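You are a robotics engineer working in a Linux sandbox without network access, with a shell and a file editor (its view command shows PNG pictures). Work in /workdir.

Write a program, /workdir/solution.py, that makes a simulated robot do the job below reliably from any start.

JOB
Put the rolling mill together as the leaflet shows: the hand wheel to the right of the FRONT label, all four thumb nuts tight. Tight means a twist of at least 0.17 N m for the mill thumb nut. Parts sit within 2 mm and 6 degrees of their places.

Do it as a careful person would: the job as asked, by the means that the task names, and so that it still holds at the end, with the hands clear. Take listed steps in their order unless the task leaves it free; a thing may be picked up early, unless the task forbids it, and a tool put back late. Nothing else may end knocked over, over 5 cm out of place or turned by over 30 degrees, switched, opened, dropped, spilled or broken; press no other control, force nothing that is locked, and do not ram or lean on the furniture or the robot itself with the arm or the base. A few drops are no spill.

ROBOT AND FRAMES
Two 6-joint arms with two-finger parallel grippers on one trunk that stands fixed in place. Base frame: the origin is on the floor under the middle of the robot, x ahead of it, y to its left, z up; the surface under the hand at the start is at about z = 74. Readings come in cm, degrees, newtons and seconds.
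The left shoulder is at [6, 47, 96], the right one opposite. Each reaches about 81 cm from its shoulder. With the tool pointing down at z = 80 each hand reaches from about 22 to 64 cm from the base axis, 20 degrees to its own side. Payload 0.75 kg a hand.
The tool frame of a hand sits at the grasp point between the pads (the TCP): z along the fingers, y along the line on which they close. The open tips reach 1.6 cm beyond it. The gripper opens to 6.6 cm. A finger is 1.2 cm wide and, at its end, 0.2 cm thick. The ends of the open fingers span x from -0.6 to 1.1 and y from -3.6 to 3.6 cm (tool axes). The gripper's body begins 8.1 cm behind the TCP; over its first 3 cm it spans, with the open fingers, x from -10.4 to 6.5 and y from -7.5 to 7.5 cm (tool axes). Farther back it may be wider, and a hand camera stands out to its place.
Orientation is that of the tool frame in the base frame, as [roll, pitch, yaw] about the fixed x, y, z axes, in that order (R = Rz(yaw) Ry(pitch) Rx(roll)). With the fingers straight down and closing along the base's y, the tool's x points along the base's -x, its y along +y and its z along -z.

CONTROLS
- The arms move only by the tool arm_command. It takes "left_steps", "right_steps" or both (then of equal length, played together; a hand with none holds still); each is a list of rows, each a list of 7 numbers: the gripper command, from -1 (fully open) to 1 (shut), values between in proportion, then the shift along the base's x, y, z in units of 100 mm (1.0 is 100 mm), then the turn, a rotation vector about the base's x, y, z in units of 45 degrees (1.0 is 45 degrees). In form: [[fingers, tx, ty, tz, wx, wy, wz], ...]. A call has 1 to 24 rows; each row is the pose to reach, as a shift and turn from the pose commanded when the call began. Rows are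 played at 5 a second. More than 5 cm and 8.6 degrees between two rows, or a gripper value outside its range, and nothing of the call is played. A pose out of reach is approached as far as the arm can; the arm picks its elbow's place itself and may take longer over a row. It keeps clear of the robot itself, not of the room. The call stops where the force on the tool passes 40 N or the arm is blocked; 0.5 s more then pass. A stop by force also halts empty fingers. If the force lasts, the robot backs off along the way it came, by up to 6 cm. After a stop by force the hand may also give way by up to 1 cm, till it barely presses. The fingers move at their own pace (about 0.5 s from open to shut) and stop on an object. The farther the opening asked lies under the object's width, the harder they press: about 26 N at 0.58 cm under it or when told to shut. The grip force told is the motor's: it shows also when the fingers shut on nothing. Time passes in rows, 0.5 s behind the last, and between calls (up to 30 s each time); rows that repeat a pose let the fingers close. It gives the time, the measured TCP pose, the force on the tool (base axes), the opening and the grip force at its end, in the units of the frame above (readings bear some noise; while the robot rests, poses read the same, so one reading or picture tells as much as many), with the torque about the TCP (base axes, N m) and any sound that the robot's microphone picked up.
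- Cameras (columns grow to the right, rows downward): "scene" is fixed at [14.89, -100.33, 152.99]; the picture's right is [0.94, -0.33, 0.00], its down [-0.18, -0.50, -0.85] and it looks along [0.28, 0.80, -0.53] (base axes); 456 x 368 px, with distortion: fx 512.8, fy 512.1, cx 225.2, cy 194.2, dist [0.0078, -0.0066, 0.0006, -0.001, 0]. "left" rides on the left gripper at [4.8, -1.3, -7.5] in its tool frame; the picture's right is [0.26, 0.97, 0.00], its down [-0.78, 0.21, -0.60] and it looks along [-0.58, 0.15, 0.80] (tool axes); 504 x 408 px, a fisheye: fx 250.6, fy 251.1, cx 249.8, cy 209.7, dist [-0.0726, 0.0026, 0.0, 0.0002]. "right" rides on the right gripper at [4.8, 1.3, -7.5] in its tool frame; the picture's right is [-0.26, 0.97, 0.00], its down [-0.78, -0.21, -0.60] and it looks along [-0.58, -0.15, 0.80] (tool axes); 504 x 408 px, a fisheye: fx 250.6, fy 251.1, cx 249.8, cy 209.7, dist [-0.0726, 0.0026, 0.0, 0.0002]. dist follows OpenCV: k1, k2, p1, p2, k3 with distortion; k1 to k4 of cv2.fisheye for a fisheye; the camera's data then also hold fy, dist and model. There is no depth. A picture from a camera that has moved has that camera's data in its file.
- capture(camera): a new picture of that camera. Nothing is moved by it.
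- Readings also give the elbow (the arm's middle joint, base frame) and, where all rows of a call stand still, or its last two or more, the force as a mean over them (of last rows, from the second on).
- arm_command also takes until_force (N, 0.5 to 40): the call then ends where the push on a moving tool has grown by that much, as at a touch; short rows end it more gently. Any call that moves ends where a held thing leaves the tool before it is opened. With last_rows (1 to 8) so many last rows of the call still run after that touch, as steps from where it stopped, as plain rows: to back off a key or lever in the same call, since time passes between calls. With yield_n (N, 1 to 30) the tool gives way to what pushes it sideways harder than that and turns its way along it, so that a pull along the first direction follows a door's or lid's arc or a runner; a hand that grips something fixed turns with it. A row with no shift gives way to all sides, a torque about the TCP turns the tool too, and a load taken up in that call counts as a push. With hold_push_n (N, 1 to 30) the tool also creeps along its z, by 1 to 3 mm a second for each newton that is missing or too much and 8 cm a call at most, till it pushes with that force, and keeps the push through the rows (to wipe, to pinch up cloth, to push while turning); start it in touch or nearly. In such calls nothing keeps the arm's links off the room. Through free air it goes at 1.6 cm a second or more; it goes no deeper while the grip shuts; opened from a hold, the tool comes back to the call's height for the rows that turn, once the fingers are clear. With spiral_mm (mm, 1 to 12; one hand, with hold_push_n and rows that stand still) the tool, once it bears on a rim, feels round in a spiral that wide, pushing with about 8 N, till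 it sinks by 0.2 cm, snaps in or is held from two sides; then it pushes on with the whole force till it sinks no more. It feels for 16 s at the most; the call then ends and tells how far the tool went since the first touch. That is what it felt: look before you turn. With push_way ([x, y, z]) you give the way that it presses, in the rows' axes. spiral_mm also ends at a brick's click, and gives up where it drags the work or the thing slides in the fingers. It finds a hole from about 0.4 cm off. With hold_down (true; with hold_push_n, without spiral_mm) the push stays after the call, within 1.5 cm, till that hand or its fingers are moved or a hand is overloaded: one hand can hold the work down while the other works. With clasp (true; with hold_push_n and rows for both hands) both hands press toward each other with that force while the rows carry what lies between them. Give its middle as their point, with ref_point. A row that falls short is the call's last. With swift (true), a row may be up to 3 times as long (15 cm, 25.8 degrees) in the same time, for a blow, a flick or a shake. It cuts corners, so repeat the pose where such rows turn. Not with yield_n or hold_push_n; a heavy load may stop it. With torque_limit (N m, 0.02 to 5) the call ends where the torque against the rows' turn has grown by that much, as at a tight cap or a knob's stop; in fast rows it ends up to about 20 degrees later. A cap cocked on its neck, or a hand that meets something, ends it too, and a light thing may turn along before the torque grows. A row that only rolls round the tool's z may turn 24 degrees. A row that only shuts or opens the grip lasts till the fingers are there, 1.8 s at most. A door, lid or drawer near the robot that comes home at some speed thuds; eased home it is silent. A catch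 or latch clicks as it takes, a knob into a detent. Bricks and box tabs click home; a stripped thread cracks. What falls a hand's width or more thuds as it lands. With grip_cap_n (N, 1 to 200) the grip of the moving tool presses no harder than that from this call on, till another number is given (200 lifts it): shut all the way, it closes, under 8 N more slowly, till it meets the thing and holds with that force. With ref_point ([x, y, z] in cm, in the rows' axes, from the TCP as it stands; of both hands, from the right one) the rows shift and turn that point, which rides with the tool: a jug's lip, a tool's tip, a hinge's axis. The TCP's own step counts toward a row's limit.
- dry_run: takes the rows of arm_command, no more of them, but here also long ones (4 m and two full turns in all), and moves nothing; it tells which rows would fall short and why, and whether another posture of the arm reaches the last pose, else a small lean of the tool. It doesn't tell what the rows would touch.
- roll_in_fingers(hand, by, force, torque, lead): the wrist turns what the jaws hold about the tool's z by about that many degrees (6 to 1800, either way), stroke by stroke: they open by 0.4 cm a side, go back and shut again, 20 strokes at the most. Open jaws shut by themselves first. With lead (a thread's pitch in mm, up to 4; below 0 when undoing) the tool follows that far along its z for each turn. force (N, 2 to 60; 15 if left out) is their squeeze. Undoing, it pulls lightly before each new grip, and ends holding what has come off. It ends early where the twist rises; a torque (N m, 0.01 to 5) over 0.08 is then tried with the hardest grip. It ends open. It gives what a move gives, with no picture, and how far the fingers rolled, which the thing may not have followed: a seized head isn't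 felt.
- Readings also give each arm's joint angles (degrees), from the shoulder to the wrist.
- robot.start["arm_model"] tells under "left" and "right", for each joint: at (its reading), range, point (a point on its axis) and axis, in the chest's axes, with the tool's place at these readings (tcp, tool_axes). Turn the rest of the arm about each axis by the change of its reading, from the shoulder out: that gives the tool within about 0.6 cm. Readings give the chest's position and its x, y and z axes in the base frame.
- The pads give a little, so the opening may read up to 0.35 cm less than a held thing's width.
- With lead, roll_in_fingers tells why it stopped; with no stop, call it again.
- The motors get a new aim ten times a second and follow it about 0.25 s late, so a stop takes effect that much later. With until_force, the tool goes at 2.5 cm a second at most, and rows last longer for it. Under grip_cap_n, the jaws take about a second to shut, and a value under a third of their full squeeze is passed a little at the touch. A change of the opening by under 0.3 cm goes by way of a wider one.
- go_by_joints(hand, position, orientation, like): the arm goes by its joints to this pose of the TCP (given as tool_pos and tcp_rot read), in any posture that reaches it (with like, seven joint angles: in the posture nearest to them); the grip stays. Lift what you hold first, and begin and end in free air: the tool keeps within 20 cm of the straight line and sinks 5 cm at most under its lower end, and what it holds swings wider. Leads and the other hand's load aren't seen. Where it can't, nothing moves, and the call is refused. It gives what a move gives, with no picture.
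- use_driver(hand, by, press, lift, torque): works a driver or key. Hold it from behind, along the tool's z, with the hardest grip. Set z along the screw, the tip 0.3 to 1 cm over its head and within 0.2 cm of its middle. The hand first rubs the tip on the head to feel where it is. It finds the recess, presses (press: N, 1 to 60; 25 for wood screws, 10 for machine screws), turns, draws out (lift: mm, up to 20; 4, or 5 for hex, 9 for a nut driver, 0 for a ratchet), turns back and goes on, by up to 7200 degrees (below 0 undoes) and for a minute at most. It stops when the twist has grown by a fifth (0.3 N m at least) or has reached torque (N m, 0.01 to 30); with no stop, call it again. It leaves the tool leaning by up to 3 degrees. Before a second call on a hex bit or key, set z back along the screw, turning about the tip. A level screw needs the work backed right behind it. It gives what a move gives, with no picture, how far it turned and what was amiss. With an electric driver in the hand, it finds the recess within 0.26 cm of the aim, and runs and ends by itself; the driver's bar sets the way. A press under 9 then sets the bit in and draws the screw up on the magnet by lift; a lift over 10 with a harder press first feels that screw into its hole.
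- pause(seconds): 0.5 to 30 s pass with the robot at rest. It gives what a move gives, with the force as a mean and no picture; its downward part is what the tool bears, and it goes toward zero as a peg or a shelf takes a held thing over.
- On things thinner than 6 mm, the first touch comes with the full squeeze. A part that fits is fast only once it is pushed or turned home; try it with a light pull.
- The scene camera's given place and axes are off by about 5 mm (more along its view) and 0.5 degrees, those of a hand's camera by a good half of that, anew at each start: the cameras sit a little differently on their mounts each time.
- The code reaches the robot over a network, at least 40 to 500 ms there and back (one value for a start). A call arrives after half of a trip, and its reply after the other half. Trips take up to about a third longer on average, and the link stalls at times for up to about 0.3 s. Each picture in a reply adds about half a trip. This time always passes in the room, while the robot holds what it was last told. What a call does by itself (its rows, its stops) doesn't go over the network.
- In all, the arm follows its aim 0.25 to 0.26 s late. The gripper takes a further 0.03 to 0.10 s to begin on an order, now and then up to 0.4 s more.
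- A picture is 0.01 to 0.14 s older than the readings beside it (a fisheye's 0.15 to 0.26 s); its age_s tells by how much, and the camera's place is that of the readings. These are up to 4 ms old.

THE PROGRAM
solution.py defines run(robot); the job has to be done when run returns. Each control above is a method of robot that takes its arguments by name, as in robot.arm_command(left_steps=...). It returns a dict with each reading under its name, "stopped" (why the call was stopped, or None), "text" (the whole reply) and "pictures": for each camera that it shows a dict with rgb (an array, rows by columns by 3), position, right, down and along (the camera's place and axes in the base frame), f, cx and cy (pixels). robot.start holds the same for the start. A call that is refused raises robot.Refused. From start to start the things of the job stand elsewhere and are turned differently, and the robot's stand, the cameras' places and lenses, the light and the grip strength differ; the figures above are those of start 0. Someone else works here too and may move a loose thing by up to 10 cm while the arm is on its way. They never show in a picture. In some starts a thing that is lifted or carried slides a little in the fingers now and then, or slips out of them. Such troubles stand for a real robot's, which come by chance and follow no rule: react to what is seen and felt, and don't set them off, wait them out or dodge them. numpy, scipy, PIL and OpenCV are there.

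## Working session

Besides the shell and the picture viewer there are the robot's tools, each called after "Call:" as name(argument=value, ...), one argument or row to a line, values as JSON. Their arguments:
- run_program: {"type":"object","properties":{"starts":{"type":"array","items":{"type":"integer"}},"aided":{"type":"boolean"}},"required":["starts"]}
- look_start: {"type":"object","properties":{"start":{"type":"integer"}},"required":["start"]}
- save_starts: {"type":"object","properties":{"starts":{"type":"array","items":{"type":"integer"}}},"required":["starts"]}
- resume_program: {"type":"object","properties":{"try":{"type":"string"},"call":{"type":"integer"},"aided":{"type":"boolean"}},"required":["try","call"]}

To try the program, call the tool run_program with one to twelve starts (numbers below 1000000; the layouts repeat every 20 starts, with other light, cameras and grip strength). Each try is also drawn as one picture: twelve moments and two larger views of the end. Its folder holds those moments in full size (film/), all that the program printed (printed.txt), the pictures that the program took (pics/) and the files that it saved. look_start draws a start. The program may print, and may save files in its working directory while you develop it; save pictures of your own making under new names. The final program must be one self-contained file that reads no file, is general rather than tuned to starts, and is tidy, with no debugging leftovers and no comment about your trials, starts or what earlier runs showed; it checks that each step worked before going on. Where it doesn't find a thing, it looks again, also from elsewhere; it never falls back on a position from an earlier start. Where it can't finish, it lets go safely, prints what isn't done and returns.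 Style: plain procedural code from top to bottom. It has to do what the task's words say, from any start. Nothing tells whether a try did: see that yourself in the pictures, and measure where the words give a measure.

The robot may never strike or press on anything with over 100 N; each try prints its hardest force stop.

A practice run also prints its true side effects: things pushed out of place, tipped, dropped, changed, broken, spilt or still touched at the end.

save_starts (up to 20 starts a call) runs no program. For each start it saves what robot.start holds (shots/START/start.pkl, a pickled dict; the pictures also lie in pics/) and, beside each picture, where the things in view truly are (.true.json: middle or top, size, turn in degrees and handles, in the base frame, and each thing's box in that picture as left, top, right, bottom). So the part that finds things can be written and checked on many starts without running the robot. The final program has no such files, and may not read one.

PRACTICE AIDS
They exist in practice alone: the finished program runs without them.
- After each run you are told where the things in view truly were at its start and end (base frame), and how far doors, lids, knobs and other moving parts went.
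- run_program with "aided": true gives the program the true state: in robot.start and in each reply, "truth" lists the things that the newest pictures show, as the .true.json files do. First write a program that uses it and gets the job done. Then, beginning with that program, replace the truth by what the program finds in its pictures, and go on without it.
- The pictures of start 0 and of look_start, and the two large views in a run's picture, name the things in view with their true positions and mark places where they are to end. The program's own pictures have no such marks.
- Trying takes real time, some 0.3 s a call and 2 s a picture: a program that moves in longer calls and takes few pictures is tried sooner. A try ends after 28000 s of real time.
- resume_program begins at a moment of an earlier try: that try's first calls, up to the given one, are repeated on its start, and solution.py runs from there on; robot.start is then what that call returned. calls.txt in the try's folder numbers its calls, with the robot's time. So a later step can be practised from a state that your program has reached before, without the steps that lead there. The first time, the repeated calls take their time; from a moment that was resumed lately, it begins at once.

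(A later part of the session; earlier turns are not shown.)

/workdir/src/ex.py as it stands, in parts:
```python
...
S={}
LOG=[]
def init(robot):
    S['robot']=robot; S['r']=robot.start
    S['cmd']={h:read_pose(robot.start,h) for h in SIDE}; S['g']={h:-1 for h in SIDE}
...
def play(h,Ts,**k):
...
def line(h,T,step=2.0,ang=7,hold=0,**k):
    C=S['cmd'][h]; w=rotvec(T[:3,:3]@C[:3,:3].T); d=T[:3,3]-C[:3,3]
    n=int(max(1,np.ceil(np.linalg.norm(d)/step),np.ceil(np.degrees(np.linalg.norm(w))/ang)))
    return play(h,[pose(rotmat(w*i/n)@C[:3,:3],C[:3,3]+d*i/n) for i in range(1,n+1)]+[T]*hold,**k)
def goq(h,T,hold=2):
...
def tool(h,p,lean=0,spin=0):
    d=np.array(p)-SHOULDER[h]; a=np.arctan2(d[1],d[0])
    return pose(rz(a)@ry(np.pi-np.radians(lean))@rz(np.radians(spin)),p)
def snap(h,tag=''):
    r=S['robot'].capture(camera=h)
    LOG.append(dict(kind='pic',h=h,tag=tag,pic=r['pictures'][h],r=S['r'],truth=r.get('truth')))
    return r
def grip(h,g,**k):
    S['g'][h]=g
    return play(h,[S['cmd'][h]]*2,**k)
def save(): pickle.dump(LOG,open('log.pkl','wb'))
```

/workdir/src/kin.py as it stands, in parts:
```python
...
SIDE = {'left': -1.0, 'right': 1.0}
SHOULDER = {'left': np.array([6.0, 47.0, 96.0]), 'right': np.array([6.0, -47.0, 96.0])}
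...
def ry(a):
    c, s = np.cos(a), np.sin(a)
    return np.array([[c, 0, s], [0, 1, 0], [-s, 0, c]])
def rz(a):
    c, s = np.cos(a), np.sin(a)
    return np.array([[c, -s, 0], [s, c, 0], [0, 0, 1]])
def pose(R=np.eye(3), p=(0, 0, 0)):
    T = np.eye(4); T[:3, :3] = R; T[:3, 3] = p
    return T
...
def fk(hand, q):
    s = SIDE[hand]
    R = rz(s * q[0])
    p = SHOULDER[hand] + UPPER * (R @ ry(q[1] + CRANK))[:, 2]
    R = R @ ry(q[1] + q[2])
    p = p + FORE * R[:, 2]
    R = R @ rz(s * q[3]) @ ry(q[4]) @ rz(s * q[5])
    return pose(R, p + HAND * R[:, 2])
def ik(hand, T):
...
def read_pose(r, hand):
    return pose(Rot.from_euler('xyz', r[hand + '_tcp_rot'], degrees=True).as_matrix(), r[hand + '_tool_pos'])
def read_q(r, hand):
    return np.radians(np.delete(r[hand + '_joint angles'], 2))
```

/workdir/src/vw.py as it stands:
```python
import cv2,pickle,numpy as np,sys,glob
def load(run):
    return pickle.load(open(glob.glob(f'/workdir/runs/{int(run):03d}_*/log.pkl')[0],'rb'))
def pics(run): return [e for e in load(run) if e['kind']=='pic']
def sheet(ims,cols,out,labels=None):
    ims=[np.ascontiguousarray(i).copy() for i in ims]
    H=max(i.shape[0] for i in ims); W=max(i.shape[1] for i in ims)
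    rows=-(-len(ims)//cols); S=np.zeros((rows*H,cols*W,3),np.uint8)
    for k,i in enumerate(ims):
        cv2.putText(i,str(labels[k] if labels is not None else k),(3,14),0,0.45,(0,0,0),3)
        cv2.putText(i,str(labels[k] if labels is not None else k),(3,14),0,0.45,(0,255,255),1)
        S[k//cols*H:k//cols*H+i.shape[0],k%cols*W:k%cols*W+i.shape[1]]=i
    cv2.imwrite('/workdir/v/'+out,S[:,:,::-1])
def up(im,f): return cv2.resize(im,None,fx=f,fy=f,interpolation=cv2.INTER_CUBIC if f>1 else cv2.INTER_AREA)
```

View /workdir/v/b.png

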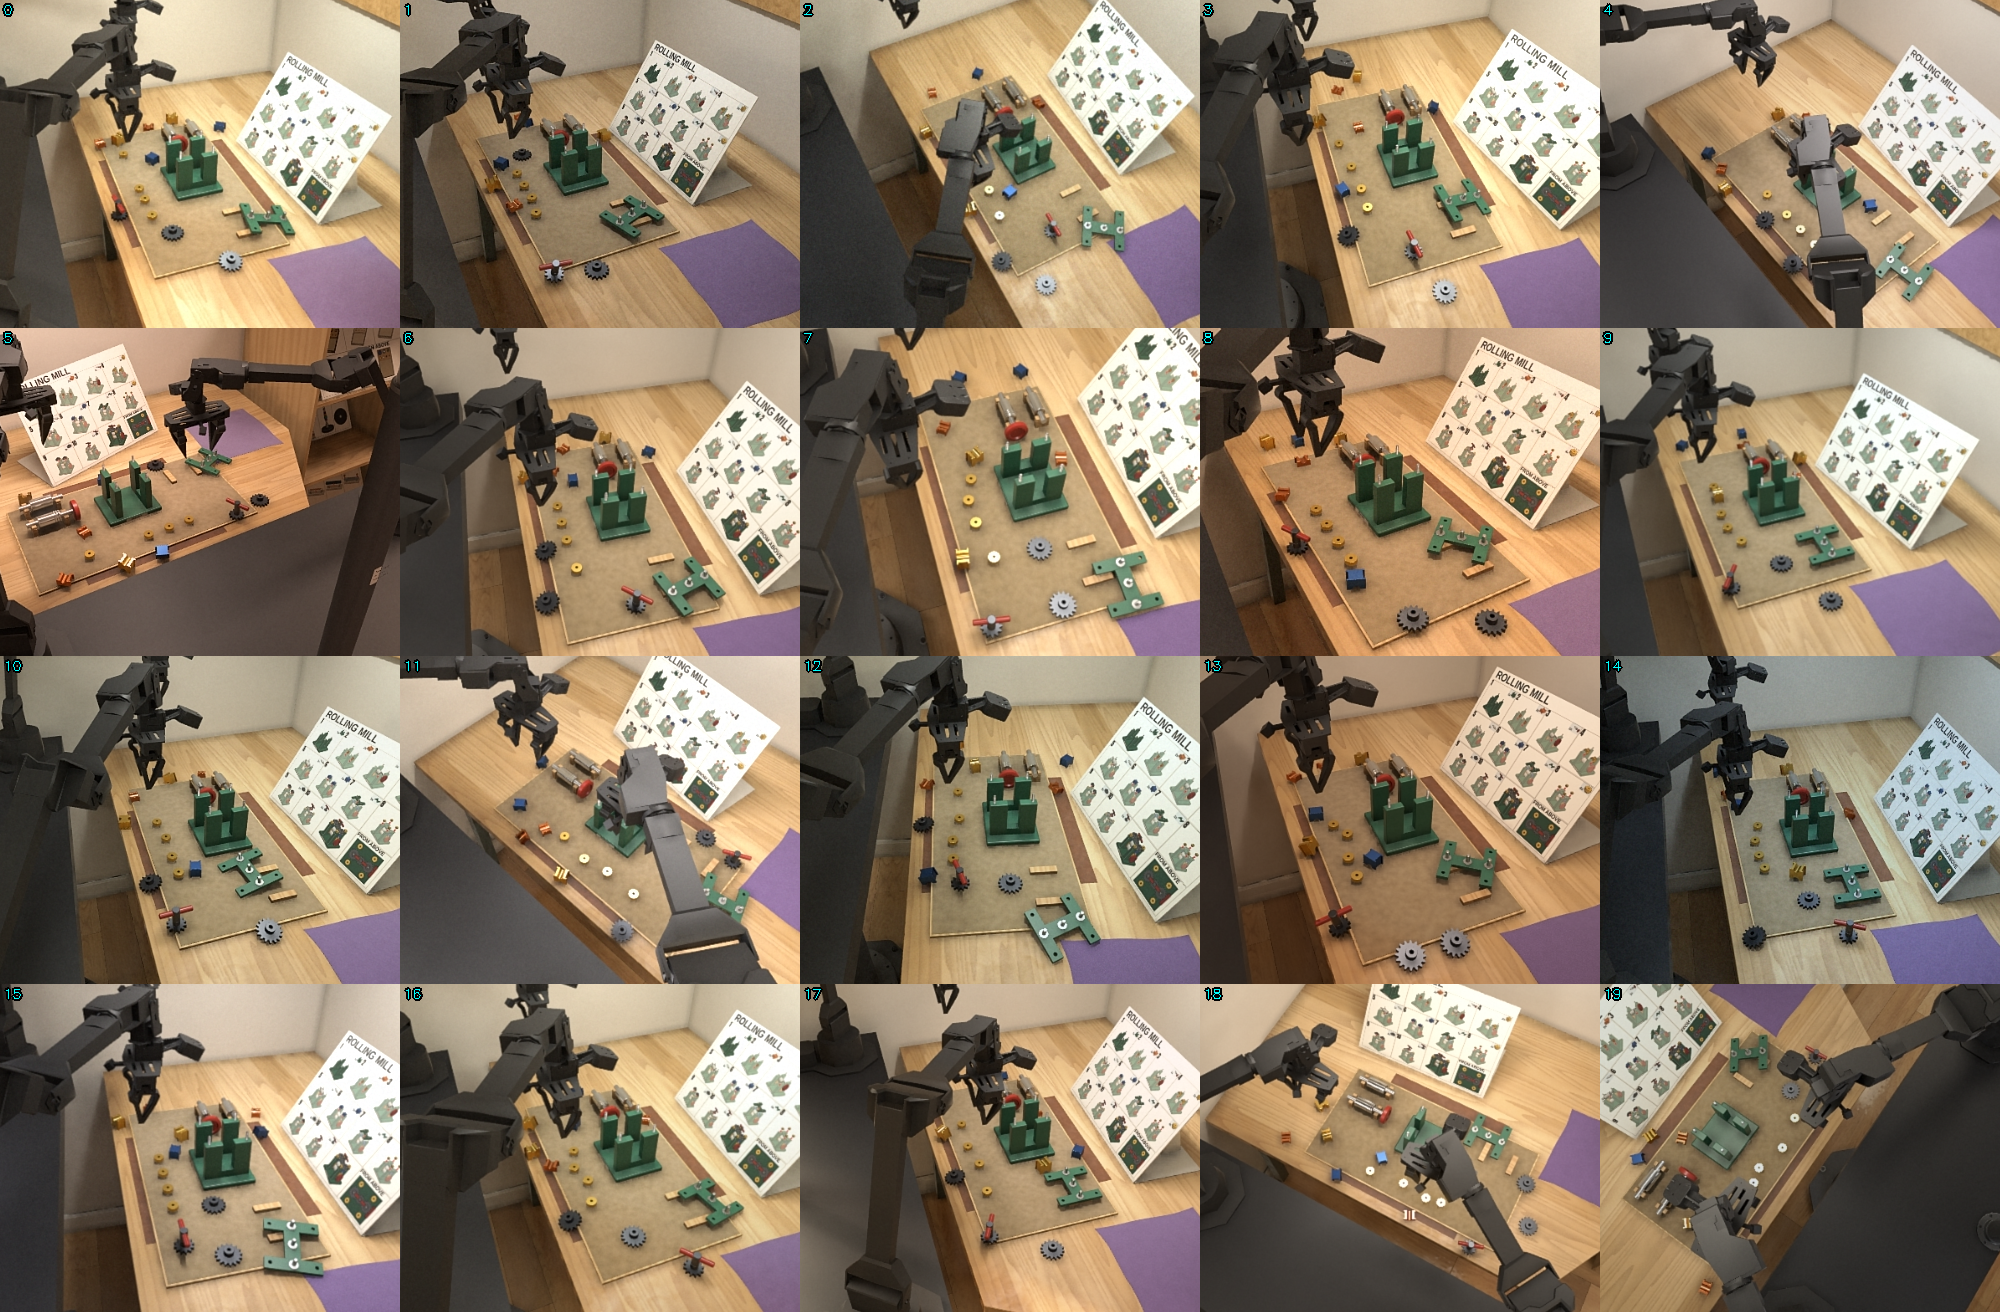

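```bash
cd /workdir; cat > solution.py <<'E'
import sys,os; sys.path.insert(0,'/workdir/src')
from ex import *
def st(h,tag=''):
    r=S['r']; print(tag,'cmd',S['cmd'][h][:3,3],'err',read_pose(r,h)[:3,3]-S['cmd'][h][:3,3],'F',r[h+'_force'],'gap',r[h+'_finger_gap'],r[h+'_finger_force'])
def down(p,yaw=0): return pose(rz(np.radians(yaw))@ry(np.pi),p)
def run(robot):
    init(robot)
    goq('right',tool('right',[30,-25,100]))
    h='left'
    goq(h,down([46,22.3,92])); st(h); snap(h)
    line(h,down([46,22.3,84.3]),step=1); st(h); snap(h)
    grip(h,1); st(h); snap(h)
    for k in range(1,7):
        line(h,down([46-0.5*k,22.3+k,84.3]),step=0.3); st(h); r=snap(h)
        print([ (x['centre'],x['yaw'],x['tilt']) for x in r.get('truth',[]) if 'frame' in x['name']])
        if S['r']['stopped']: break
    grip(h,-1); st(h)
    line(h,pose(S['cmd'][h][:3,:3],S['cmd'][h][:3,3]+[0,0,10])); snap(h)
    save()
E
```

```text
(no output)
```

Call:
run_program(
  starts=[19],
  aided=true,
)

```text
start 19: the program ran to its end; ended at 24 s after 22 calls; force stops 0; side effects: none; picture: runs/005_start19/film.png
truly, at the start (base frame, cm): bronze bearing block middle [58.4, 25.3, 75.6], turned 24.0 degrees; bronze bearing block middle [29.4, 52.8, 74.8], turned 13.0 degrees; hand wheel roller middle [50.4, 38.1, 77.9], turned -90.0 degrees; double bearing block middle [42.3, 41.9, 76.3], turned 130.0 degrees; double bearing block middle [65.7, 29.8, 75.5], turned 163.0 degrees; plain roller middle [57.7, 39.0, 77.9], turned -90.0 degrees; blue bearing cap middle [64.7, 36.8, 75.2], turned -41.0 degrees; blue bearing cap middle [36.7, 39.9, 76.0], turned -44.0 degrees; mill yoke middle [58.0, -5.0, 77.1], turned 37.0 degrees; adjusting gear middle [30.7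, -13.2, 75.6], turned 50.0 degrees; adjusting gear middle [41.8, -3.1, 75.8], turned 76.0 degrees; gap handle middle [41.8, -15.6, 76.4], turned -175.0 degrees; mill thumb nut middle [35.0, 24.0, 75.5], turned -90.0 degrees; mill thumb nut middle [36.2, 19.9, 75.5], turned 67.0 degrees; mill thumb nut middle [34.2, 11.8, 75.5], turned -70.0 degrees; mill thumb nut middle [36.2, 3.0, 75.5], turned 131.0 degrees
truly, at the end (base frame, cm): bronze bearing block middle [58.4, 25.3, 75.6], turned 24.0 degrees; bronze bearing block middle [29.4, 52.8, 74.8], turned 13.0 degrees; hand wheel roller middle [50.4, 38.1, 77.9], turned -90.0 degrees; double bearing block middle [42.3, 41.9, 76.3], turned 130.0 degrees; double bearing block middle [65.7, 29.8, 75.5], turned 163.0 degrees; plain roller middle [57.7, 39.0, 77.9], turned -90.0 degrees; blue bearing cap middle [64.7, 36.8, 75.2], turned -41.0 degrees; blue bearing cap middle [36.7, 39.9, 76.0], turned -44.0 degrees; mill yoke middle [58.0, -5.0, 77.1], turned 37.0 degrees; adjusting gear middle [30.7, -13.2, 75.6], turned 50.0 degrees; adjusting gear middle [41.8, -3.1, 75.8], turned 76.0 degrees; gap handle middle [41.8, -15.6, 76.4], turned -175.0 degrees; mill thumb nut middle [35.0, 24.0, 75.5], turned -90.0 degrees; mill thumb nut middle [36.2, 19.9, 75.5], turned 67.0 degrees; mill thumb nut middle [34.2, 11.8, 75.5], turned -70.0 degrees; mill thumb nut middle [36.2, 3.0, 75.5], turned 131.0 degrees
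 cmd [46.  22.3 92. ] err [-0.06  0.33 -0.49] F [-9.3, 5.6, 0.0] gap 6.6 0.1
 cmd [46.  22.3 84.3] err [0.09 0.17 0.14] F [2.2, -1.2, 3.9] gap 6.6 0.0
 cmd [46.  22.3 84.3] err [-0.01 -0.29 -0.01] F [6.3, -4.2, 3.5] gap 1.9 26.0
 cmd [45.5 23.3 84.3] err [ 0.42 -1.3  -0.03] F [19.4, -15.9, 0.0] gap 1.9 25.6
[]
 cmd [45.  24.3 84.3] err [ 0.26 -1.83  0.  ] F [18.7, -17.7, -0.5] gap 1.85 26.2
[]
 cmd [44.5 25.3 84.3] err [ 0.03 -2.1   0.  ] F [18.2, -18.3, 0.2] gap 1.84 26.2
[]
 cmd [44.  26.3 84.3] err [-0.05 -2.28  0.  ] F [18.3, -18.4, -0.3] gap 1.85 25.5
[]
 cmd [43.5 27.3 84.3] err [-0.14 -2.39 -0.01] F [16.6, -19.1, 0.4] gap 1.85 25.7
[]
 cmd [43.  28.3 84.3] err [-0.28 -2.33  0.  ] F [17.4, -18.8, -0.3] gap 1.85 26.4
[]
 cmd [43.  28.3 84.3] err [-0.34 -0.07 -0.5 ] F [6.4, -4.0, -2.5] gap 6.56 0.1
```

```bash
cd /workdir/src; python3 -c "
from vw import *
P=pics(5)
sheet([P[k]['pic']['rgb'][::-1,::-1] for k in (0,1,2,5,8,9)],3,'a.png')
"
```

```text
(no output)
```

View /workdir/v/a.png

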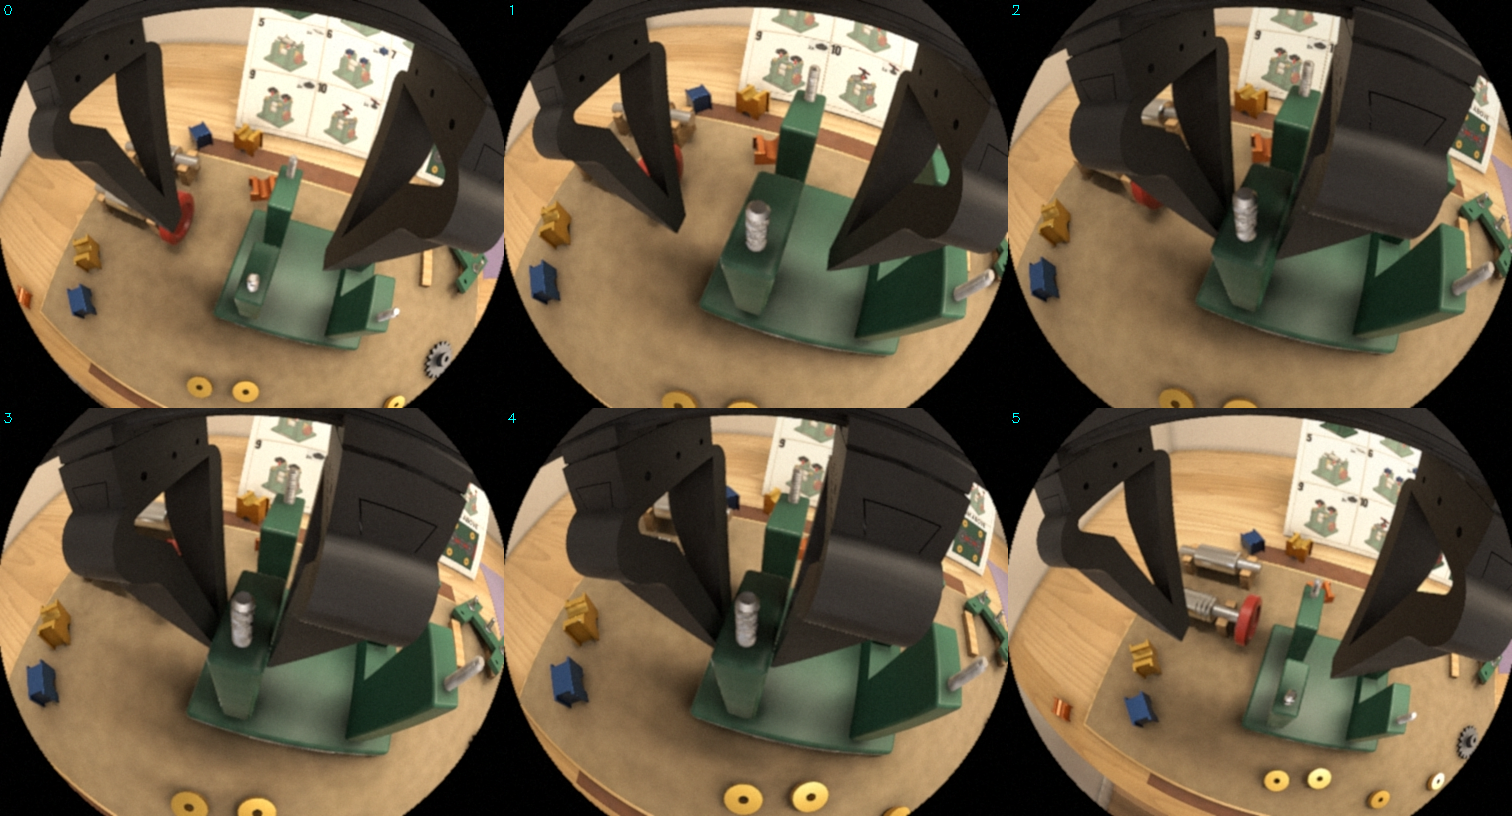

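View /workdir/runs/005_start19/film.png

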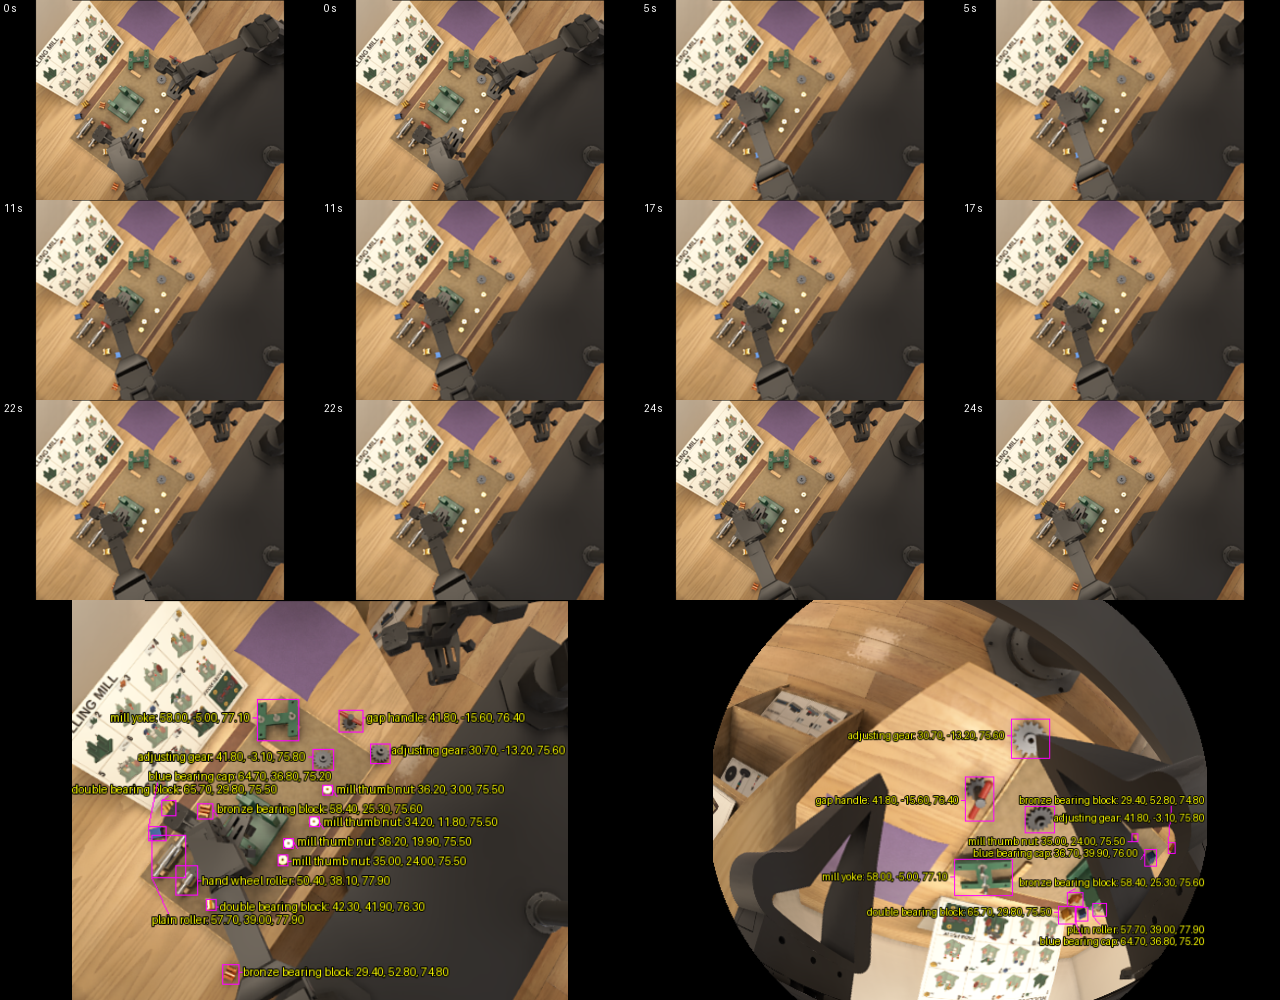

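```bash
cd /workdir; cat > solution.py <<'E'
import sys,os; sys.path.insert(0,'/workdir/src')
from ex import *
def st(h,tag=''):
    r=S['r']; print(tag,'cmd',S['cmd'][h][:3,3],'err',read_pose(r,h)[:3,3]-S['cmd'][h][:3,3],'F',r[h+'_force'],'gap',r[h+'_finger_gap'],r[h+'_finger_force'])
def down(p,yaw=0): return pose(rz(np.radians(yaw))@ry(np.pi),p)
def run(robot):
    init(robot)
    goq('right',tool('right',[30,-25,100]))
    h='left'
    goq(h,down([46,22.3,92])); st(h)
    line(h,down([46,22.3,82.3]),step=1); st(h)
    grip(h,1); st(h); snap(h)
    line(h,down([44,12,82.3]),step=0.5); st(h); r=snap(h)
    line(h,down([44,12,85.3]),step=0.3); st(h); r=snap(h)
    line(h,down([44,12,82.3]),step=0.3); st(h); r=snap(h)
    grip(h,-1); st(h)
    line(h,pose(S['cmd'][h][:3,:3],S['cmd'][h][:3,3]+[0,0,12]))
    goq(h,down([50,15,95],-90)); r=snap(h)
    print([ (x['centre'],x['yaw'],x['tilt']) for x in r.get('truth',[]) if 'frame' in x['name']],len(r['truth']))
    goq('right',tool('right',[30,-55,100],0,90)); r=snap('right');r=snap(h)
    print([ (x['centre'],x['yaw'],x['tilt']) for x in r.get('truth',[]) if 'frame' in x['name']],len(r['truth']))
    save()
E
cd src; python3 -c "
from vw import *
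for p in pics(4): print(len(p['truth']),[x['centre'] for x in p['truth'] if 'frame' in x['name']],end='; ')
"
```

```text
16 []; 16 []; 16 []; 16 []; 16 []; 16 []; 16 []; 16 []; 16 []; 16 []; 16 []; 16 []; 16 []; 16 []; 16 []; 16 []; 16 []; 16 []; 16 []; 16 []; 16 []; 16 []; 16 []; 16 []; 16 []; 
```

Call:
run_program(
  starts=[19],
  aided=true,
)

```text
start 19: the program ran to its end; ended at 33 s after 18 calls; force stops 0; side effects: mill frame was pushed out of place; picture: runs/006_start19/film.png
truly, at the start (base frame, cm): bronze bearing block middle [58.4, 25.3, 75.6], turned 24.0 degrees; bronze bearing block middle [29.4, 52.8, 74.8], turned 13.0 degrees; hand wheel roller middle [50.4, 38.1, 77.9], turned -90.0 degrees; double bearing block middle [42.3, 41.9, 76.3], turned 130.0 degrees; double bearing block middle [65.7, 29.8, 75.5], turned 163.0 degrees; plain roller middle [57.7, 39.0, 77.9], turned -90.0 degrees; blue bearing cap middle [64.7, 36.8, 75.2], turned -41.0 degrees; blue bearing cap middle [36.7, 39.9, 76.0], turned -44.0 degrees; mill yoke middle [58.0, -5.0, 77.1], turned 37.0 degrees; adjusting gear middle [30.7, -13.2, 75.6], turned 50.0 degrees; adjusting gear middle [41.8, -3.1, 75.8], turned 76.0 degrees; gap handle middle [41.8, -15.6, 76.4], turned -175.0 degrees; mill thumb nut middle [35.0, 24.0, 75.5], turned -90.0 degrees; mill thumb nut middle [36.2, 19.9, 75.5], turned 67.0 degrees; mill thumb nut middle [34.2, 11.8, 75.5], turned -70.0 degrees; mill thumb nut middle [36.2, 3.0, 75.5], turned 131.0 degrees
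truly, at the end (base frame, cm): bronze bearing block middle [58.4, 25.3, 75.6], turned 24.0 degrees; bronze bearing block middle [29.4, 52.8, 74.8], turned 13.0 degrees; hand wheel roller middle [50.4, 38.1, 77.9], turned -90.0 degrees; double bearing block middle [42.3, 41.9, 76.3], turned 130.0 degrees; double bearing block middle [65.7, 29.8, 75.5], turned 163.0 degrees; plain roller middle [57.7, 39.0, 77.9], turned -90.0 degrees; blue bearing cap middle [64.7, 36.8, 75.2], turned -41.0 degrees; blue bearing cap middle [36.7, 39.9, 76.0], turned -44.0 degrees; mill yoke middle [58.0, -5.0, 77.1], turned 37.0 degrees; adjusting gear middle [30.7, -13.2, 75.6], turned 50.0 degrees; adjusting gear middle [41.8, -3.1, 75.8], turned 76.0 degrees; gap handle middle [41.8, -15.6, 76.4], turned -175.0 degrees; mill thumb nut middle [35.0, 24.0, 75.5], turned -90.0 degrees; mill thumb nut middle [36.2, 19.9, 75.5], turned 67.0 degrees; mill thumb nut middle [34.2, 11.8, 75.5], turned -70.0 degrees; mill thumb nut middle [36.2, 3.0, 75.5], turned 131.0 degrees
 cmd [46.  22.3 92. ] err [-0.06  0.33 -0.49] F [-9.3, 5.6, 0.0] gap 6.6 0.1
 cmd [46.  22.3 82.3] err [0.03 0.22 0.07] F [1.5, -0.2, 3.1] gap 6.6 0.0
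 cmd [46.  22.3 82.3] err [-0.09 -0.35 -0.14] F [0.7, -1.6, 0.6] gap 1.9 26.2
 cmd [44.  12.  82.3] err [ 2.36  4.39 -0.24] F [-9.1, 21.9, 8.5] gap 1.8 26.2
 cmd [44.  12.  85.3] err [ 0.75  2.88 -3.08] F [-6.1, 12.5, -22.5] gap 2.03 25.5
 cmd [44.  12.  82.3] err [ 0.8   2.81 -0.11] F [-2.5, 10.7, 16.0] gap 2.02 25.8
 cmd [44.  12.  82.3] err [ 0.12  0.84 -0.22] F [-6.7, 9.6, 6.9] gap 6.43 0.0
[] 16
[([48.9, 12.2, 81.1], -74.0, 0)] 16
```

```bash
cd /workdir
cat > solution.py <<'E'
import sys,os; sys.path.insert(0,'/workdir/src')
from ex import *
def down(p,yaw=0): return pose(rz(np.radians(yaw))@ry(np.pi),p)
def run(robot):
    init(robot); t0=time.time()
    c=[t['centre'] for t in robot.start['truth'] if t['name']=='plain roller'][0]
    F=np.array([c[0]-8.7,c[1]-21,0]); LOG.append(dict(kind='F',F=F))
    for h in SIDE:
        goq(h,tool(h,[52,-42*SIDE[h]+(12 if h=='left' else 0),97],0,0))
        goq(h,tool(h,[52,-42*SIDE[h]+(12 if h=='left' else 0),88],-10,0))
        for g in (-1,-.5,0,.5,1):
            grip(h,g); snap(h,'finger')
        grip(h,-1)
        goq(h,tool(h,[45,-40*SIDE[h],98],0,0))
    rng=np.random.default_rng(int(F[0]+F[1]))
    for h in SIDE:
        n=0
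        while n<16:
            u=(F-SHOULDER[h])*[1,1,0]; u/=np.linalg.norm(u)
            p=F-u*rng.uniform(0,22)+np.cross(u,[0,0,1])*rng.uniform(-13,13)+[0,0,rng.uniform(92,100)]
            T=tool(h,p,rng.uniform(-10,35),rng.uniform(-70,70)); q=ik(h,T)
            if q is None or q[2]<0.45: continue
            n+=1; goq(h,T); snap(h,'frame')
        goq(h,tool(h,[45,-40*SIDE[h],98],0,0))
    if F[1]>15:
        h='left'
        for p in ([49,18,93],[52,12,93]):
            T=down(p); goq(h,T); q=ik(h,T)
            for d in list(np.arange(0,2,.2))+list(np.arange(2,-2,-.2))+list(np.arange(-2,1,.2)):
                play(h,[fk(h,q+np.radians(d)*np.array([1,-1,1,1,1,1]))]); LOG[-1]['tag']='fr'
    save(); print(t0%10000,time.time()%10000, [(c['f'],c['cx'],c['rgb'].shape) for c in robot.start['pictures'].values()])
E
```

```text
(no output)
```

Call:
run_program(
  starts=[39,25,47,114],
  aided=true,
)

```text
start 39: the program ran to its end; ended at 191 s after 186 calls; force stops 0; side effects: none; picture: runs/007_start39/film.png
truly, at the start (base frame, cm): bronze bearing block middle [58.4, 25.3, 75.6], turned 24.0 degrees; bronze bearing block middle [29.4, 52.8, 74.8], turned 13.0 degrees; hand wheel roller middle [50.4, 38.1, 77.9], turned -90.0 degrees; double bearing block middle [42.3, 41.9, 76.3], turned 130.0 degrees; double bearing block middle [65.7, 29.8, 75.5], turned 163.0 degrees; plain roller middle [57.7, 39.0, 77.9], turned -90.0 degrees; blue bearing cap middle [64.7, 36.8, 75.2], turned -41.0 degrees; blue bearing cap middle [36.7, 39.9, 76.0], turned -44.0 degrees; mill yoke middle [58.0, -5.0, 77.1], turned 37.0 degrees; adjusting gear middle [30.7, -13.2, 75.6], turned 50.0 degrees; adjusting gear middle [41.8, -3.1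, 75.8], turned 76.0 degrees; gap handle middle [41.8, -15.6, 76.4], turned -175.0 degrees; mill thumb nut middle [35.0, 24.0, 75.5], turned -90.0 degrees; mill thumb nut middle [36.2, 19.9, 75.5], turned 67.0 degrees; mill thumb nut middle [34.2, 11.8, 75.5], turned -70.0 degrees; mill thumb nut middle [36.2, 3.0, 75.5], turned 131.0 degrees
truly, at the end (base frame, cm): bronze bearing block middle [58.4, 25.3, 75.6], turned 24.0 degrees; bronze bearing block middle [29.4, 52.8, 74.8], turned 13.0 degrees; hand wheel roller middle [50.4, 38.1, 77.9], turned -90.0 degrees; double bearing block middle [42.3, 41.9, 76.3], turned 130.0 degrees; double bearing block middle [65.7, 29.8, 75.5], turned 163.0 degrees; plain roller middle [57.7, 39.0, 77.9], turned -90.0 degrees; blue bearing cap middle [64.7, 36.8, 75.2], turned -41.0 degrees; blue bearing cap middle [36.7, 39.9, 76.0], turned -44.0 degrees; mill yoke middle [58.0, -5.0, 77.1], turned 37.0 degrees; adjusting gear middle [30.7, -13.2, 75.6], turned 50.0 degrees; adjusting gear middle [41.8, -3.1, 75.8], turned 76.0 degrees; gap handle middle [41.8, -15.6, 76.4], turned -175.0 degrees; mill thumb nut middle [35.0, 24.0, 75.5], turned -90.0 degrees; mill thumb nut middle [36.2, 19.9, 75.5], turned 67.0 degrees; mill thumb nut middle [34.2, 11.8, 75.5], turned -70.0 degrees; mill thumb nut middle [36.2, 3.0, 75.5], turned 131.0 degrees
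6276.347059011459 6406.182003259659 [(422.1, 225.2, (368, 456, 3)), (250.6, 249.8, (408, 504, 3)), (250.6, 249.8, (408, 504, 3))]

start 25: the program ran to its end; ended at 136 s after 94 calls; force stops 0; side effects: none; picture: runs/007_start25/film.png
truly, at the start (base frame, cm): bronze bearing block middle [30.9, 31.4, 75.6], turned 143.0 degrees; bronze bearing block middle [43.8, 22.2, 75.6], turned -76.0 degrees; hand wheel roller middle [50.4, 28.1, 77.9], turned -90.0 degrees; double bearing block middle [63.5, 32.0, 75.9], turned 166.0 degrees; double bearing block middle [28.3, 17.1, 76.0], turned -56.0 degrees; plain roller middle [57.7, 29.0, 77.9], turned -90.0 degrees; blue bearing cap middle [28.1, 7.8, 75.6], turned 157.0 degrees; blue bearing cap middle [61.5, 9.9, 76.0], turned -26.0 degrees; mill yoke middle [55.6, -21.8, 76.4], turned 122.0 degrees; adjusting gear middle [34.0, -25.4, 75.0], turned -118.0 degrees; adjusting gear middle [61.6, -6.6, 75.8], turned 92.0 degrees; gap handle middle [31.3, -15.9, 77.2], turned -156.0 degrees; mill thumb nut middle [35.5, 23.8, 75.5], turned 73.0 degrees; mill thumb nut middle [35.0, 8.2, 75.5], turned -90.0 degrees; mill thumb nut middle [35.0, 2.4, 75.5], turned -90.0 degrees; mill thumb nut middle [35.0, -3.4, 75.5], turned -90.0 degrees
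truly, at the end (base frame, cm): bronze bearing block middle [30.9, 31.4, 75.6], turned 143.0 degrees; bronze bearing block middle [43.8, 22.2, 75.6], turned -76.0 degrees; hand wheel roller middle [50.4, 28.1, 77.9], turned -90.0 degrees; double bearing block middle [63.5, 32.0, 75.9], turned 166.0 degrees; double bearing block middle [28.3, 17.1, 76.0], turned -56.0 degrees; plain roller middle [57.7, 29.0, 77.9], turned -90.0 degrees; blue bearing cap middle [28.1, 7.8, 75.6], turned 157.0 degrees; blue bearing cap middle [61.5, 9.9, 76.0], turned -26.0 degrees; mill yoke middle [55.6, -21.8, 76.4], turned 122.0 degrees; adjusting gear middle [34.0, -25.4, 75.0], turned -118.0 degrees; adjusting gear middle [61.6, -6.6, 75.8], turned 92.0 degrees; gap handle middle [31.3, -15.9, 77.2], turned -156.0 degrees; mill thumb nut middle [35.5, 23.8, 75.5], turned 73.0 degrees; mill thumb nut middle [35.0, 8.2, 75.5], turned -90.0 degrees; mill thumb nut middle [35.0, 2.4, 75.5], turned -90.0 degrees; mill thumb nut middle [35.0, -3.4, 75.5], turned -90.0 degrees
6273.892052412033 6375.155931472778 [(512.8, 225.2, (368, 456, 3)), (250.6, 249.8, (408, 504, 3)), (250.6, 249.8, (408, 504, 3))]

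start 47: the program ran to its end; ended at 131 s after 94 calls; force stops 0; side effects: none; picture: runs/007_start47/film.png
truly, at the start (base frame, cm): bronze bearing block middle [39.7, 25.0, 75.6], turned 145.0 degrees; bronze bearing block middle [63.4, 8.3, 75.6], turned -17.0 degrees; hand wheel roller middle [55.4, 23.1, 77.9], turned -90.0 degrees; double bearing block middle [35.2, -10.2, 76.3], turned 170.0 degrees; double bearing block middle [44.4, 14.0, 76.3], turned -70.0 degrees; plain roller middle [62.7, 24.0, 77.9], turned -90.0 degrees; blue bearing cap middle [63.9, 38.7, 75.2], turned -154.0 degrees; blue bearing cap middle [47.7, 40.7, 75.2], turned 47.0 degrees; mill yoke middle [64.5, -24.0, 76.6], turned 88.0 degrees; adjusting gear middle [50.9, -11.7, 75.8], turned 20.0 degrees; adjusting gear middle [51.0, -24.2, 75.8], turned -1.0 degrees; gap handle middle [36.8, -24.4, 77.2], turned 170.0 degrees; mill thumb nut middle [42.0, 8.4, 75.5], turned -167.0 degrees; mill thumb nut middle [40.0, 3.2, 75.5], turned -90.0 degrees; mill thumb nut middle [40.0, -2.6, 75.5], turned -90.0 degrees; mill thumb nut middle [41.3, -11.3, 75.5], turned 157.0 degrees
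truly, at the end (base frame, cm): bronze bearing block middle [39.7, 25.0, 75.6], turned 145.0 degrees; bronze bearing block middle [63.4, 8.3, 75.6], turned -17.0 degrees; hand wheel roller middle [55.4, 23.1, 77.9], turned -90.0 degrees; double bearing block middle [35.2, -10.2, 76.3], turned 170.0 degrees; double bearing block middle [44.4, 14.0, 76.3], turned -70.0 degrees; plain roller middle [62.7, 24.0, 77.9], turned -90.0 degrees; blue bearing cap middle [63.9, 38.7, 75.2], turned -154.0 degrees; blue bearing cap middle [47.7, 40.7, 75.2], turned 47.0 degrees; mill yoke middle [64.5, -24.0, 76.6], turned 88.0 degrees; adjusting gear middle [50.9, -11.7, 75.8], turned 20.0 degrees; adjusting gear middle [51.0, -24.2, 75.8], turned -1.0 degrees; gap handle middle [36.8, -24.4, 77.2], turned 170.0 degrees; mill thumb nut middle [42.0, 8.4, 75.5], turned -167.0 degrees; mill thumb nut middle [40.0, 3.2, 75.5], turned -90.0 degrees; mill thumb nut middle [40.0, -2.6, 75.5], turned -90.0 degrees; mill thumb nut middle [41.3, -11.3, 75.5], turned 157.0 degrees
6274.5879342556 6370.627461671829 [(512.8, 225.2, (368, 456, 3)), (250.6, 249.8, (408, 504, 3)), (250.6, 249.8, (408, 504, 3))]

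start 114: the program ran to its end; ended at 140 s after 94 calls; force stops 0; side effects: none; picture: runs/007_start114/film.png
truly, at the start (base frame, cm): bronze bearing block middle [35.7, 25.8, 75.6], turned 106.0 degrees; bronze bearing block middle [67.8, 10.0, 75.3], turned -8.0 degrees; hand wheel roller middle [55.4, 23.1, 77.9], turned -90.0 degrees; double bearing block middle [55.3, 34.8, 75.9], turned -72.0 degrees; double bearing block middle [48.0, -10.7, 76.3], turned -124.0 degrees; plain roller middle [62.7, 24.0, 77.9], turned -90.0 degrees; blue bearing cap middle [37.7, 19.2, 76.0], turned -108.0 degrees; blue bearing cap middle [34.5, 38.4, 75.2], turned -94.0 degrees; mill yoke middle [59.5, -17.0, 77.1], turned -90.0 degrees; adjusting gear middle [48.6, -19.2, 75.8], turned 48.0 degrees; adjusting gear middle [34.6, -26.9, 75.7], turned 13.0 degrees; gap handle middle [54.6, -30.2, 76.4], turned 152.0 degrees; mill thumb nut middle [41.7, 9.1, 75.5], turned 133.0 degrees; mill thumb nut middle [40.0, 3.2, 75.5], turned -90.0 degrees; mill thumb nut middle [40.0, -2.6, 75.5], turned -90.0 degrees; mill thumb nut middle [40.6, -7.3, 75.5], turned -7.0 degrees
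truly, at the end (base frame, cm): bronze bearing block middle [35.7, 25.8, 75.6], turned 106.0 degrees; bronze bearing block middle [67.8, 10.0, 75.3], turned -8.0 degrees; hand wheel roller middle [55.4, 23.1, 77.9], turned -90.0 degrees; double bearing block middle [55.3, 34.8, 75.9], turned -72.0 degrees; double bearing block middle [48.0, -10.7, 76.3], turned -124.0 degrees; plain roller middle [62.7, 24.0, 77.9], turned -90.0 degrees; blue bearing cap middle [37.7, 19.2, 76.0], turned -108.0 degrees; blue bearing cap middle [34.5, 38.4, 75.2], turned -94.0 degrees; mill yoke middle [59.5, -17.0, 77.1], turned -90.0 degrees; adjusting gear middle [48.6, -19.2, 75.8], turned 48.0 degrees; adjusting gear middle [34.6, -26.9, 75.7], turned 13.0 degrees; gap handle middle [54.6, -30.2, 76.4], turned 152.0 degrees; mill thumb nut middle [41.7, 9.1, 75.5], turned 133.0 degrees; mill thumb nut middle [40.0, 3.2, 75.5], turned -90.0 degrees; mill thumb nut middle [40.0, -2.6, 75.5], turned -90.0 degrees; mill thumb nut middle [40.6, -7.3, 75.5], turned -7.0 degrees
6272.710070133209 6373.472356081009 [(424.0, 225.2, (368, 456, 3)), (250.6, 249.8, (408, 504, 3)), (250.6, 249.8, (408, 504, 3))]
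```

```bash
cd /workdir/src; python3 - <<'E'
import re
s=open('vw.py').read()
s=s.replace('''def load(run):
    return pickle.load(open(glob.glob(f'/workdir/runs/{int(run):03d}_*/log.pkl')[0],'rb'))
def pics(run): return [e for e in load(run) if e['kind']=='pic']''','''def load(run,st='*'):
    return pickle.load(open(glob.glob(f'/workdir/runs/{int(run):03d}_start{st}/log.pkl')[0],'rb'))
def pics(run,st='*'): return [e for e in load(run,st) if e['kind']=='pic']
np.set_printoptions(precision=2,suppress=True,linewidth=200)''')
open('vw.py','w').write(s)
from vw import *; from kin import *
L=[e for e in load(7,39) if e.get('tag')=='fr']
for blk in (L[:45],L[45:]):
    q0=ik('left',blk[0]['cmd']); print(np.degrees(q0))
    Q=np.array([np.degrees(read_q(e['r'],'left')-q0)*[1,-1,1,1,1,1] for e in blk])
    print('c ',' '.join('%3d'%round(10*np.degrees(ik('left',e['cmd'])-q0)[0]) for e in blk))
    for j in range(6): print(j,'',' '.join('%3d'%round(10*x) for x in Q[:,j]))
P=[p for p in pics(7,47) if p['tag']=='finger']
print([p['r'][p['h']+'_finger_gap'] for p in P])
g=lambda im:(255*(im/255.)**.5).astype(np.uint8)
sheet([g(P[k]['pic']['rgb']) for k in (0,2,3,4,5,7,8,9)],4,'a.png')
E
```

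```text
[34.   35.08 62.83 -0.   82.1  34.  ]
c    0   2   4   6   8  10  12  14  16  18  20  18  16  14  12  10   8   6   4   2   0  -2  -4  -6  -8 -10 -12 -14 -16 -18 -20 -18 -16 -14 -12 -10  -8  -6  -4  -2   0   2   4   6   8
0   -1   0   3   4   5   7  10  10  14  15  19  19  19  19  16  14  11   9   9   6   4   1   1  -2  -6  -6 -10 -10 -12 -15 -15 -15 -15 -15 -14 -12 -12  -8  -8  -5  -2  -1   2   4   5
1    9   7   7   7   7   7   7   7   7   7  11  11  11  12  11  11  11   7   6   5   4   0  -1  -4  -8  -8 -10 -10 -13 -16 -16 -16 -17 -17 -17 -17 -16 -16 -15 -12 -11 -10  -8  -5  -4
2   24  20  19  19  19  19  20  21  25  25  30  30  30  26  25  25  25  20  18  16  14  11   9   7   3   3   1   1   1  -3  -4  -5  -5  -5  -4  -2  -1   4   6   8   8   8  11  13  14
3   -1  -1  -1   3   3   8   8  13  13  16  16  16  14  14  11   9   7   7   1   1  -1  -1  -6  -7  -7 -11 -12 -15 -16 -16 -21 -21 -21 -15 -15 -15  -9  -9  -5  -5  -2  -2   1   2   5
4  -11  -4  -4  -4  -1   0   3   7   7  10  10  10  10  12  10   5   1   1  -1  -2  -7  -7 -11 -11 -11 -16 -18 -23 -23 -22 -26 -27 -24 -23 -23 -19 -15 -15 -10 -11  -6  -4   0   0   6
5   -1   0   3   4   6   7  11  11  14  15  19  19  19  18  16  14  11   8   8   6   3   1   0  -1  -5  -6  -9 -11 -12 -15 -15 -15 -15 -15 -14 -12 -11  -9  -8  -6  -3  -1   2   4   6
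[ 37.27  56.22  23.64  -0.   100.15  37.27]
c    0   2   4   6   8  10  12  14  16  18  20  18  16  14  12  10   8   6   4   2   0  -2  -4  -6  -8 -10 -12 -14 -16 -18 -20 -18 -16 -14 -12 -10  -8  -6  -4  -2   0   2   4   6   8
0   -3  -1   1   4   4   7   9  12  14  15  18  18  18  18  14  13  11   9   7   4   3   1  -2  -3  -5  -7  -9 -11 -14 -15 -16 -16 -16 -16 -15 -12 -10  -9  -7  -5  -2   0   1   4   7
1   13  13  12  12  12  12  12  12  12  18  21  21  21  21  18  18  15  10  10   7   7   7   5  -1  -1  -1  -1  -2  -2  -2  -7 -11 -12 -12 -12 -12 -12 -10  -7  -7  -2  -3  -1   2   5
2   40  44  35  34  42  46  41  44  39  53  54  42  43  38  36  39  34  41  39  26  30  28  32  18  28  27  26  33  32  30  20  10  15  22  25  21  21  22  26  27  28  25  30  35  39
3    0   0   0   0   4   6   8   8  11  15  15  15  15  12  11   8   8   5   2   2  -1  -1  -3  -8 -10 -12 -12 -14 -14 -17 -23 -22 -20 -15 -15 -14 -14  -7  -7  -6  -5  -5   2   2   2
4  -20 -24 -11 -12 -14 -14  -2  -7   5  -3   5   4   6   3   3  -7  -3 -15 -13  -8 -17 -15 -25 -14 -29 -31 -30 -42 -39 -41 -39 -30 -36 -31 -33 -26 -27 -18 -22 -17 -14 -13  -8 -12 -10
5   -4  -1   2   5   7   7   9  12  15  17  19  19  19  17  13  11   8   5   5   5   3   1  -3  -5  -8 -10 -10 -12 -15 -17 -19 -18 -18 -17 -15 -11  -9  -7  -4  -4  -3   0   2   5   7
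[6.61, 5.01, 3.3, 1.71, 0.0, 6.61, 5.01, 3.3, 1.71, 0.0]
```

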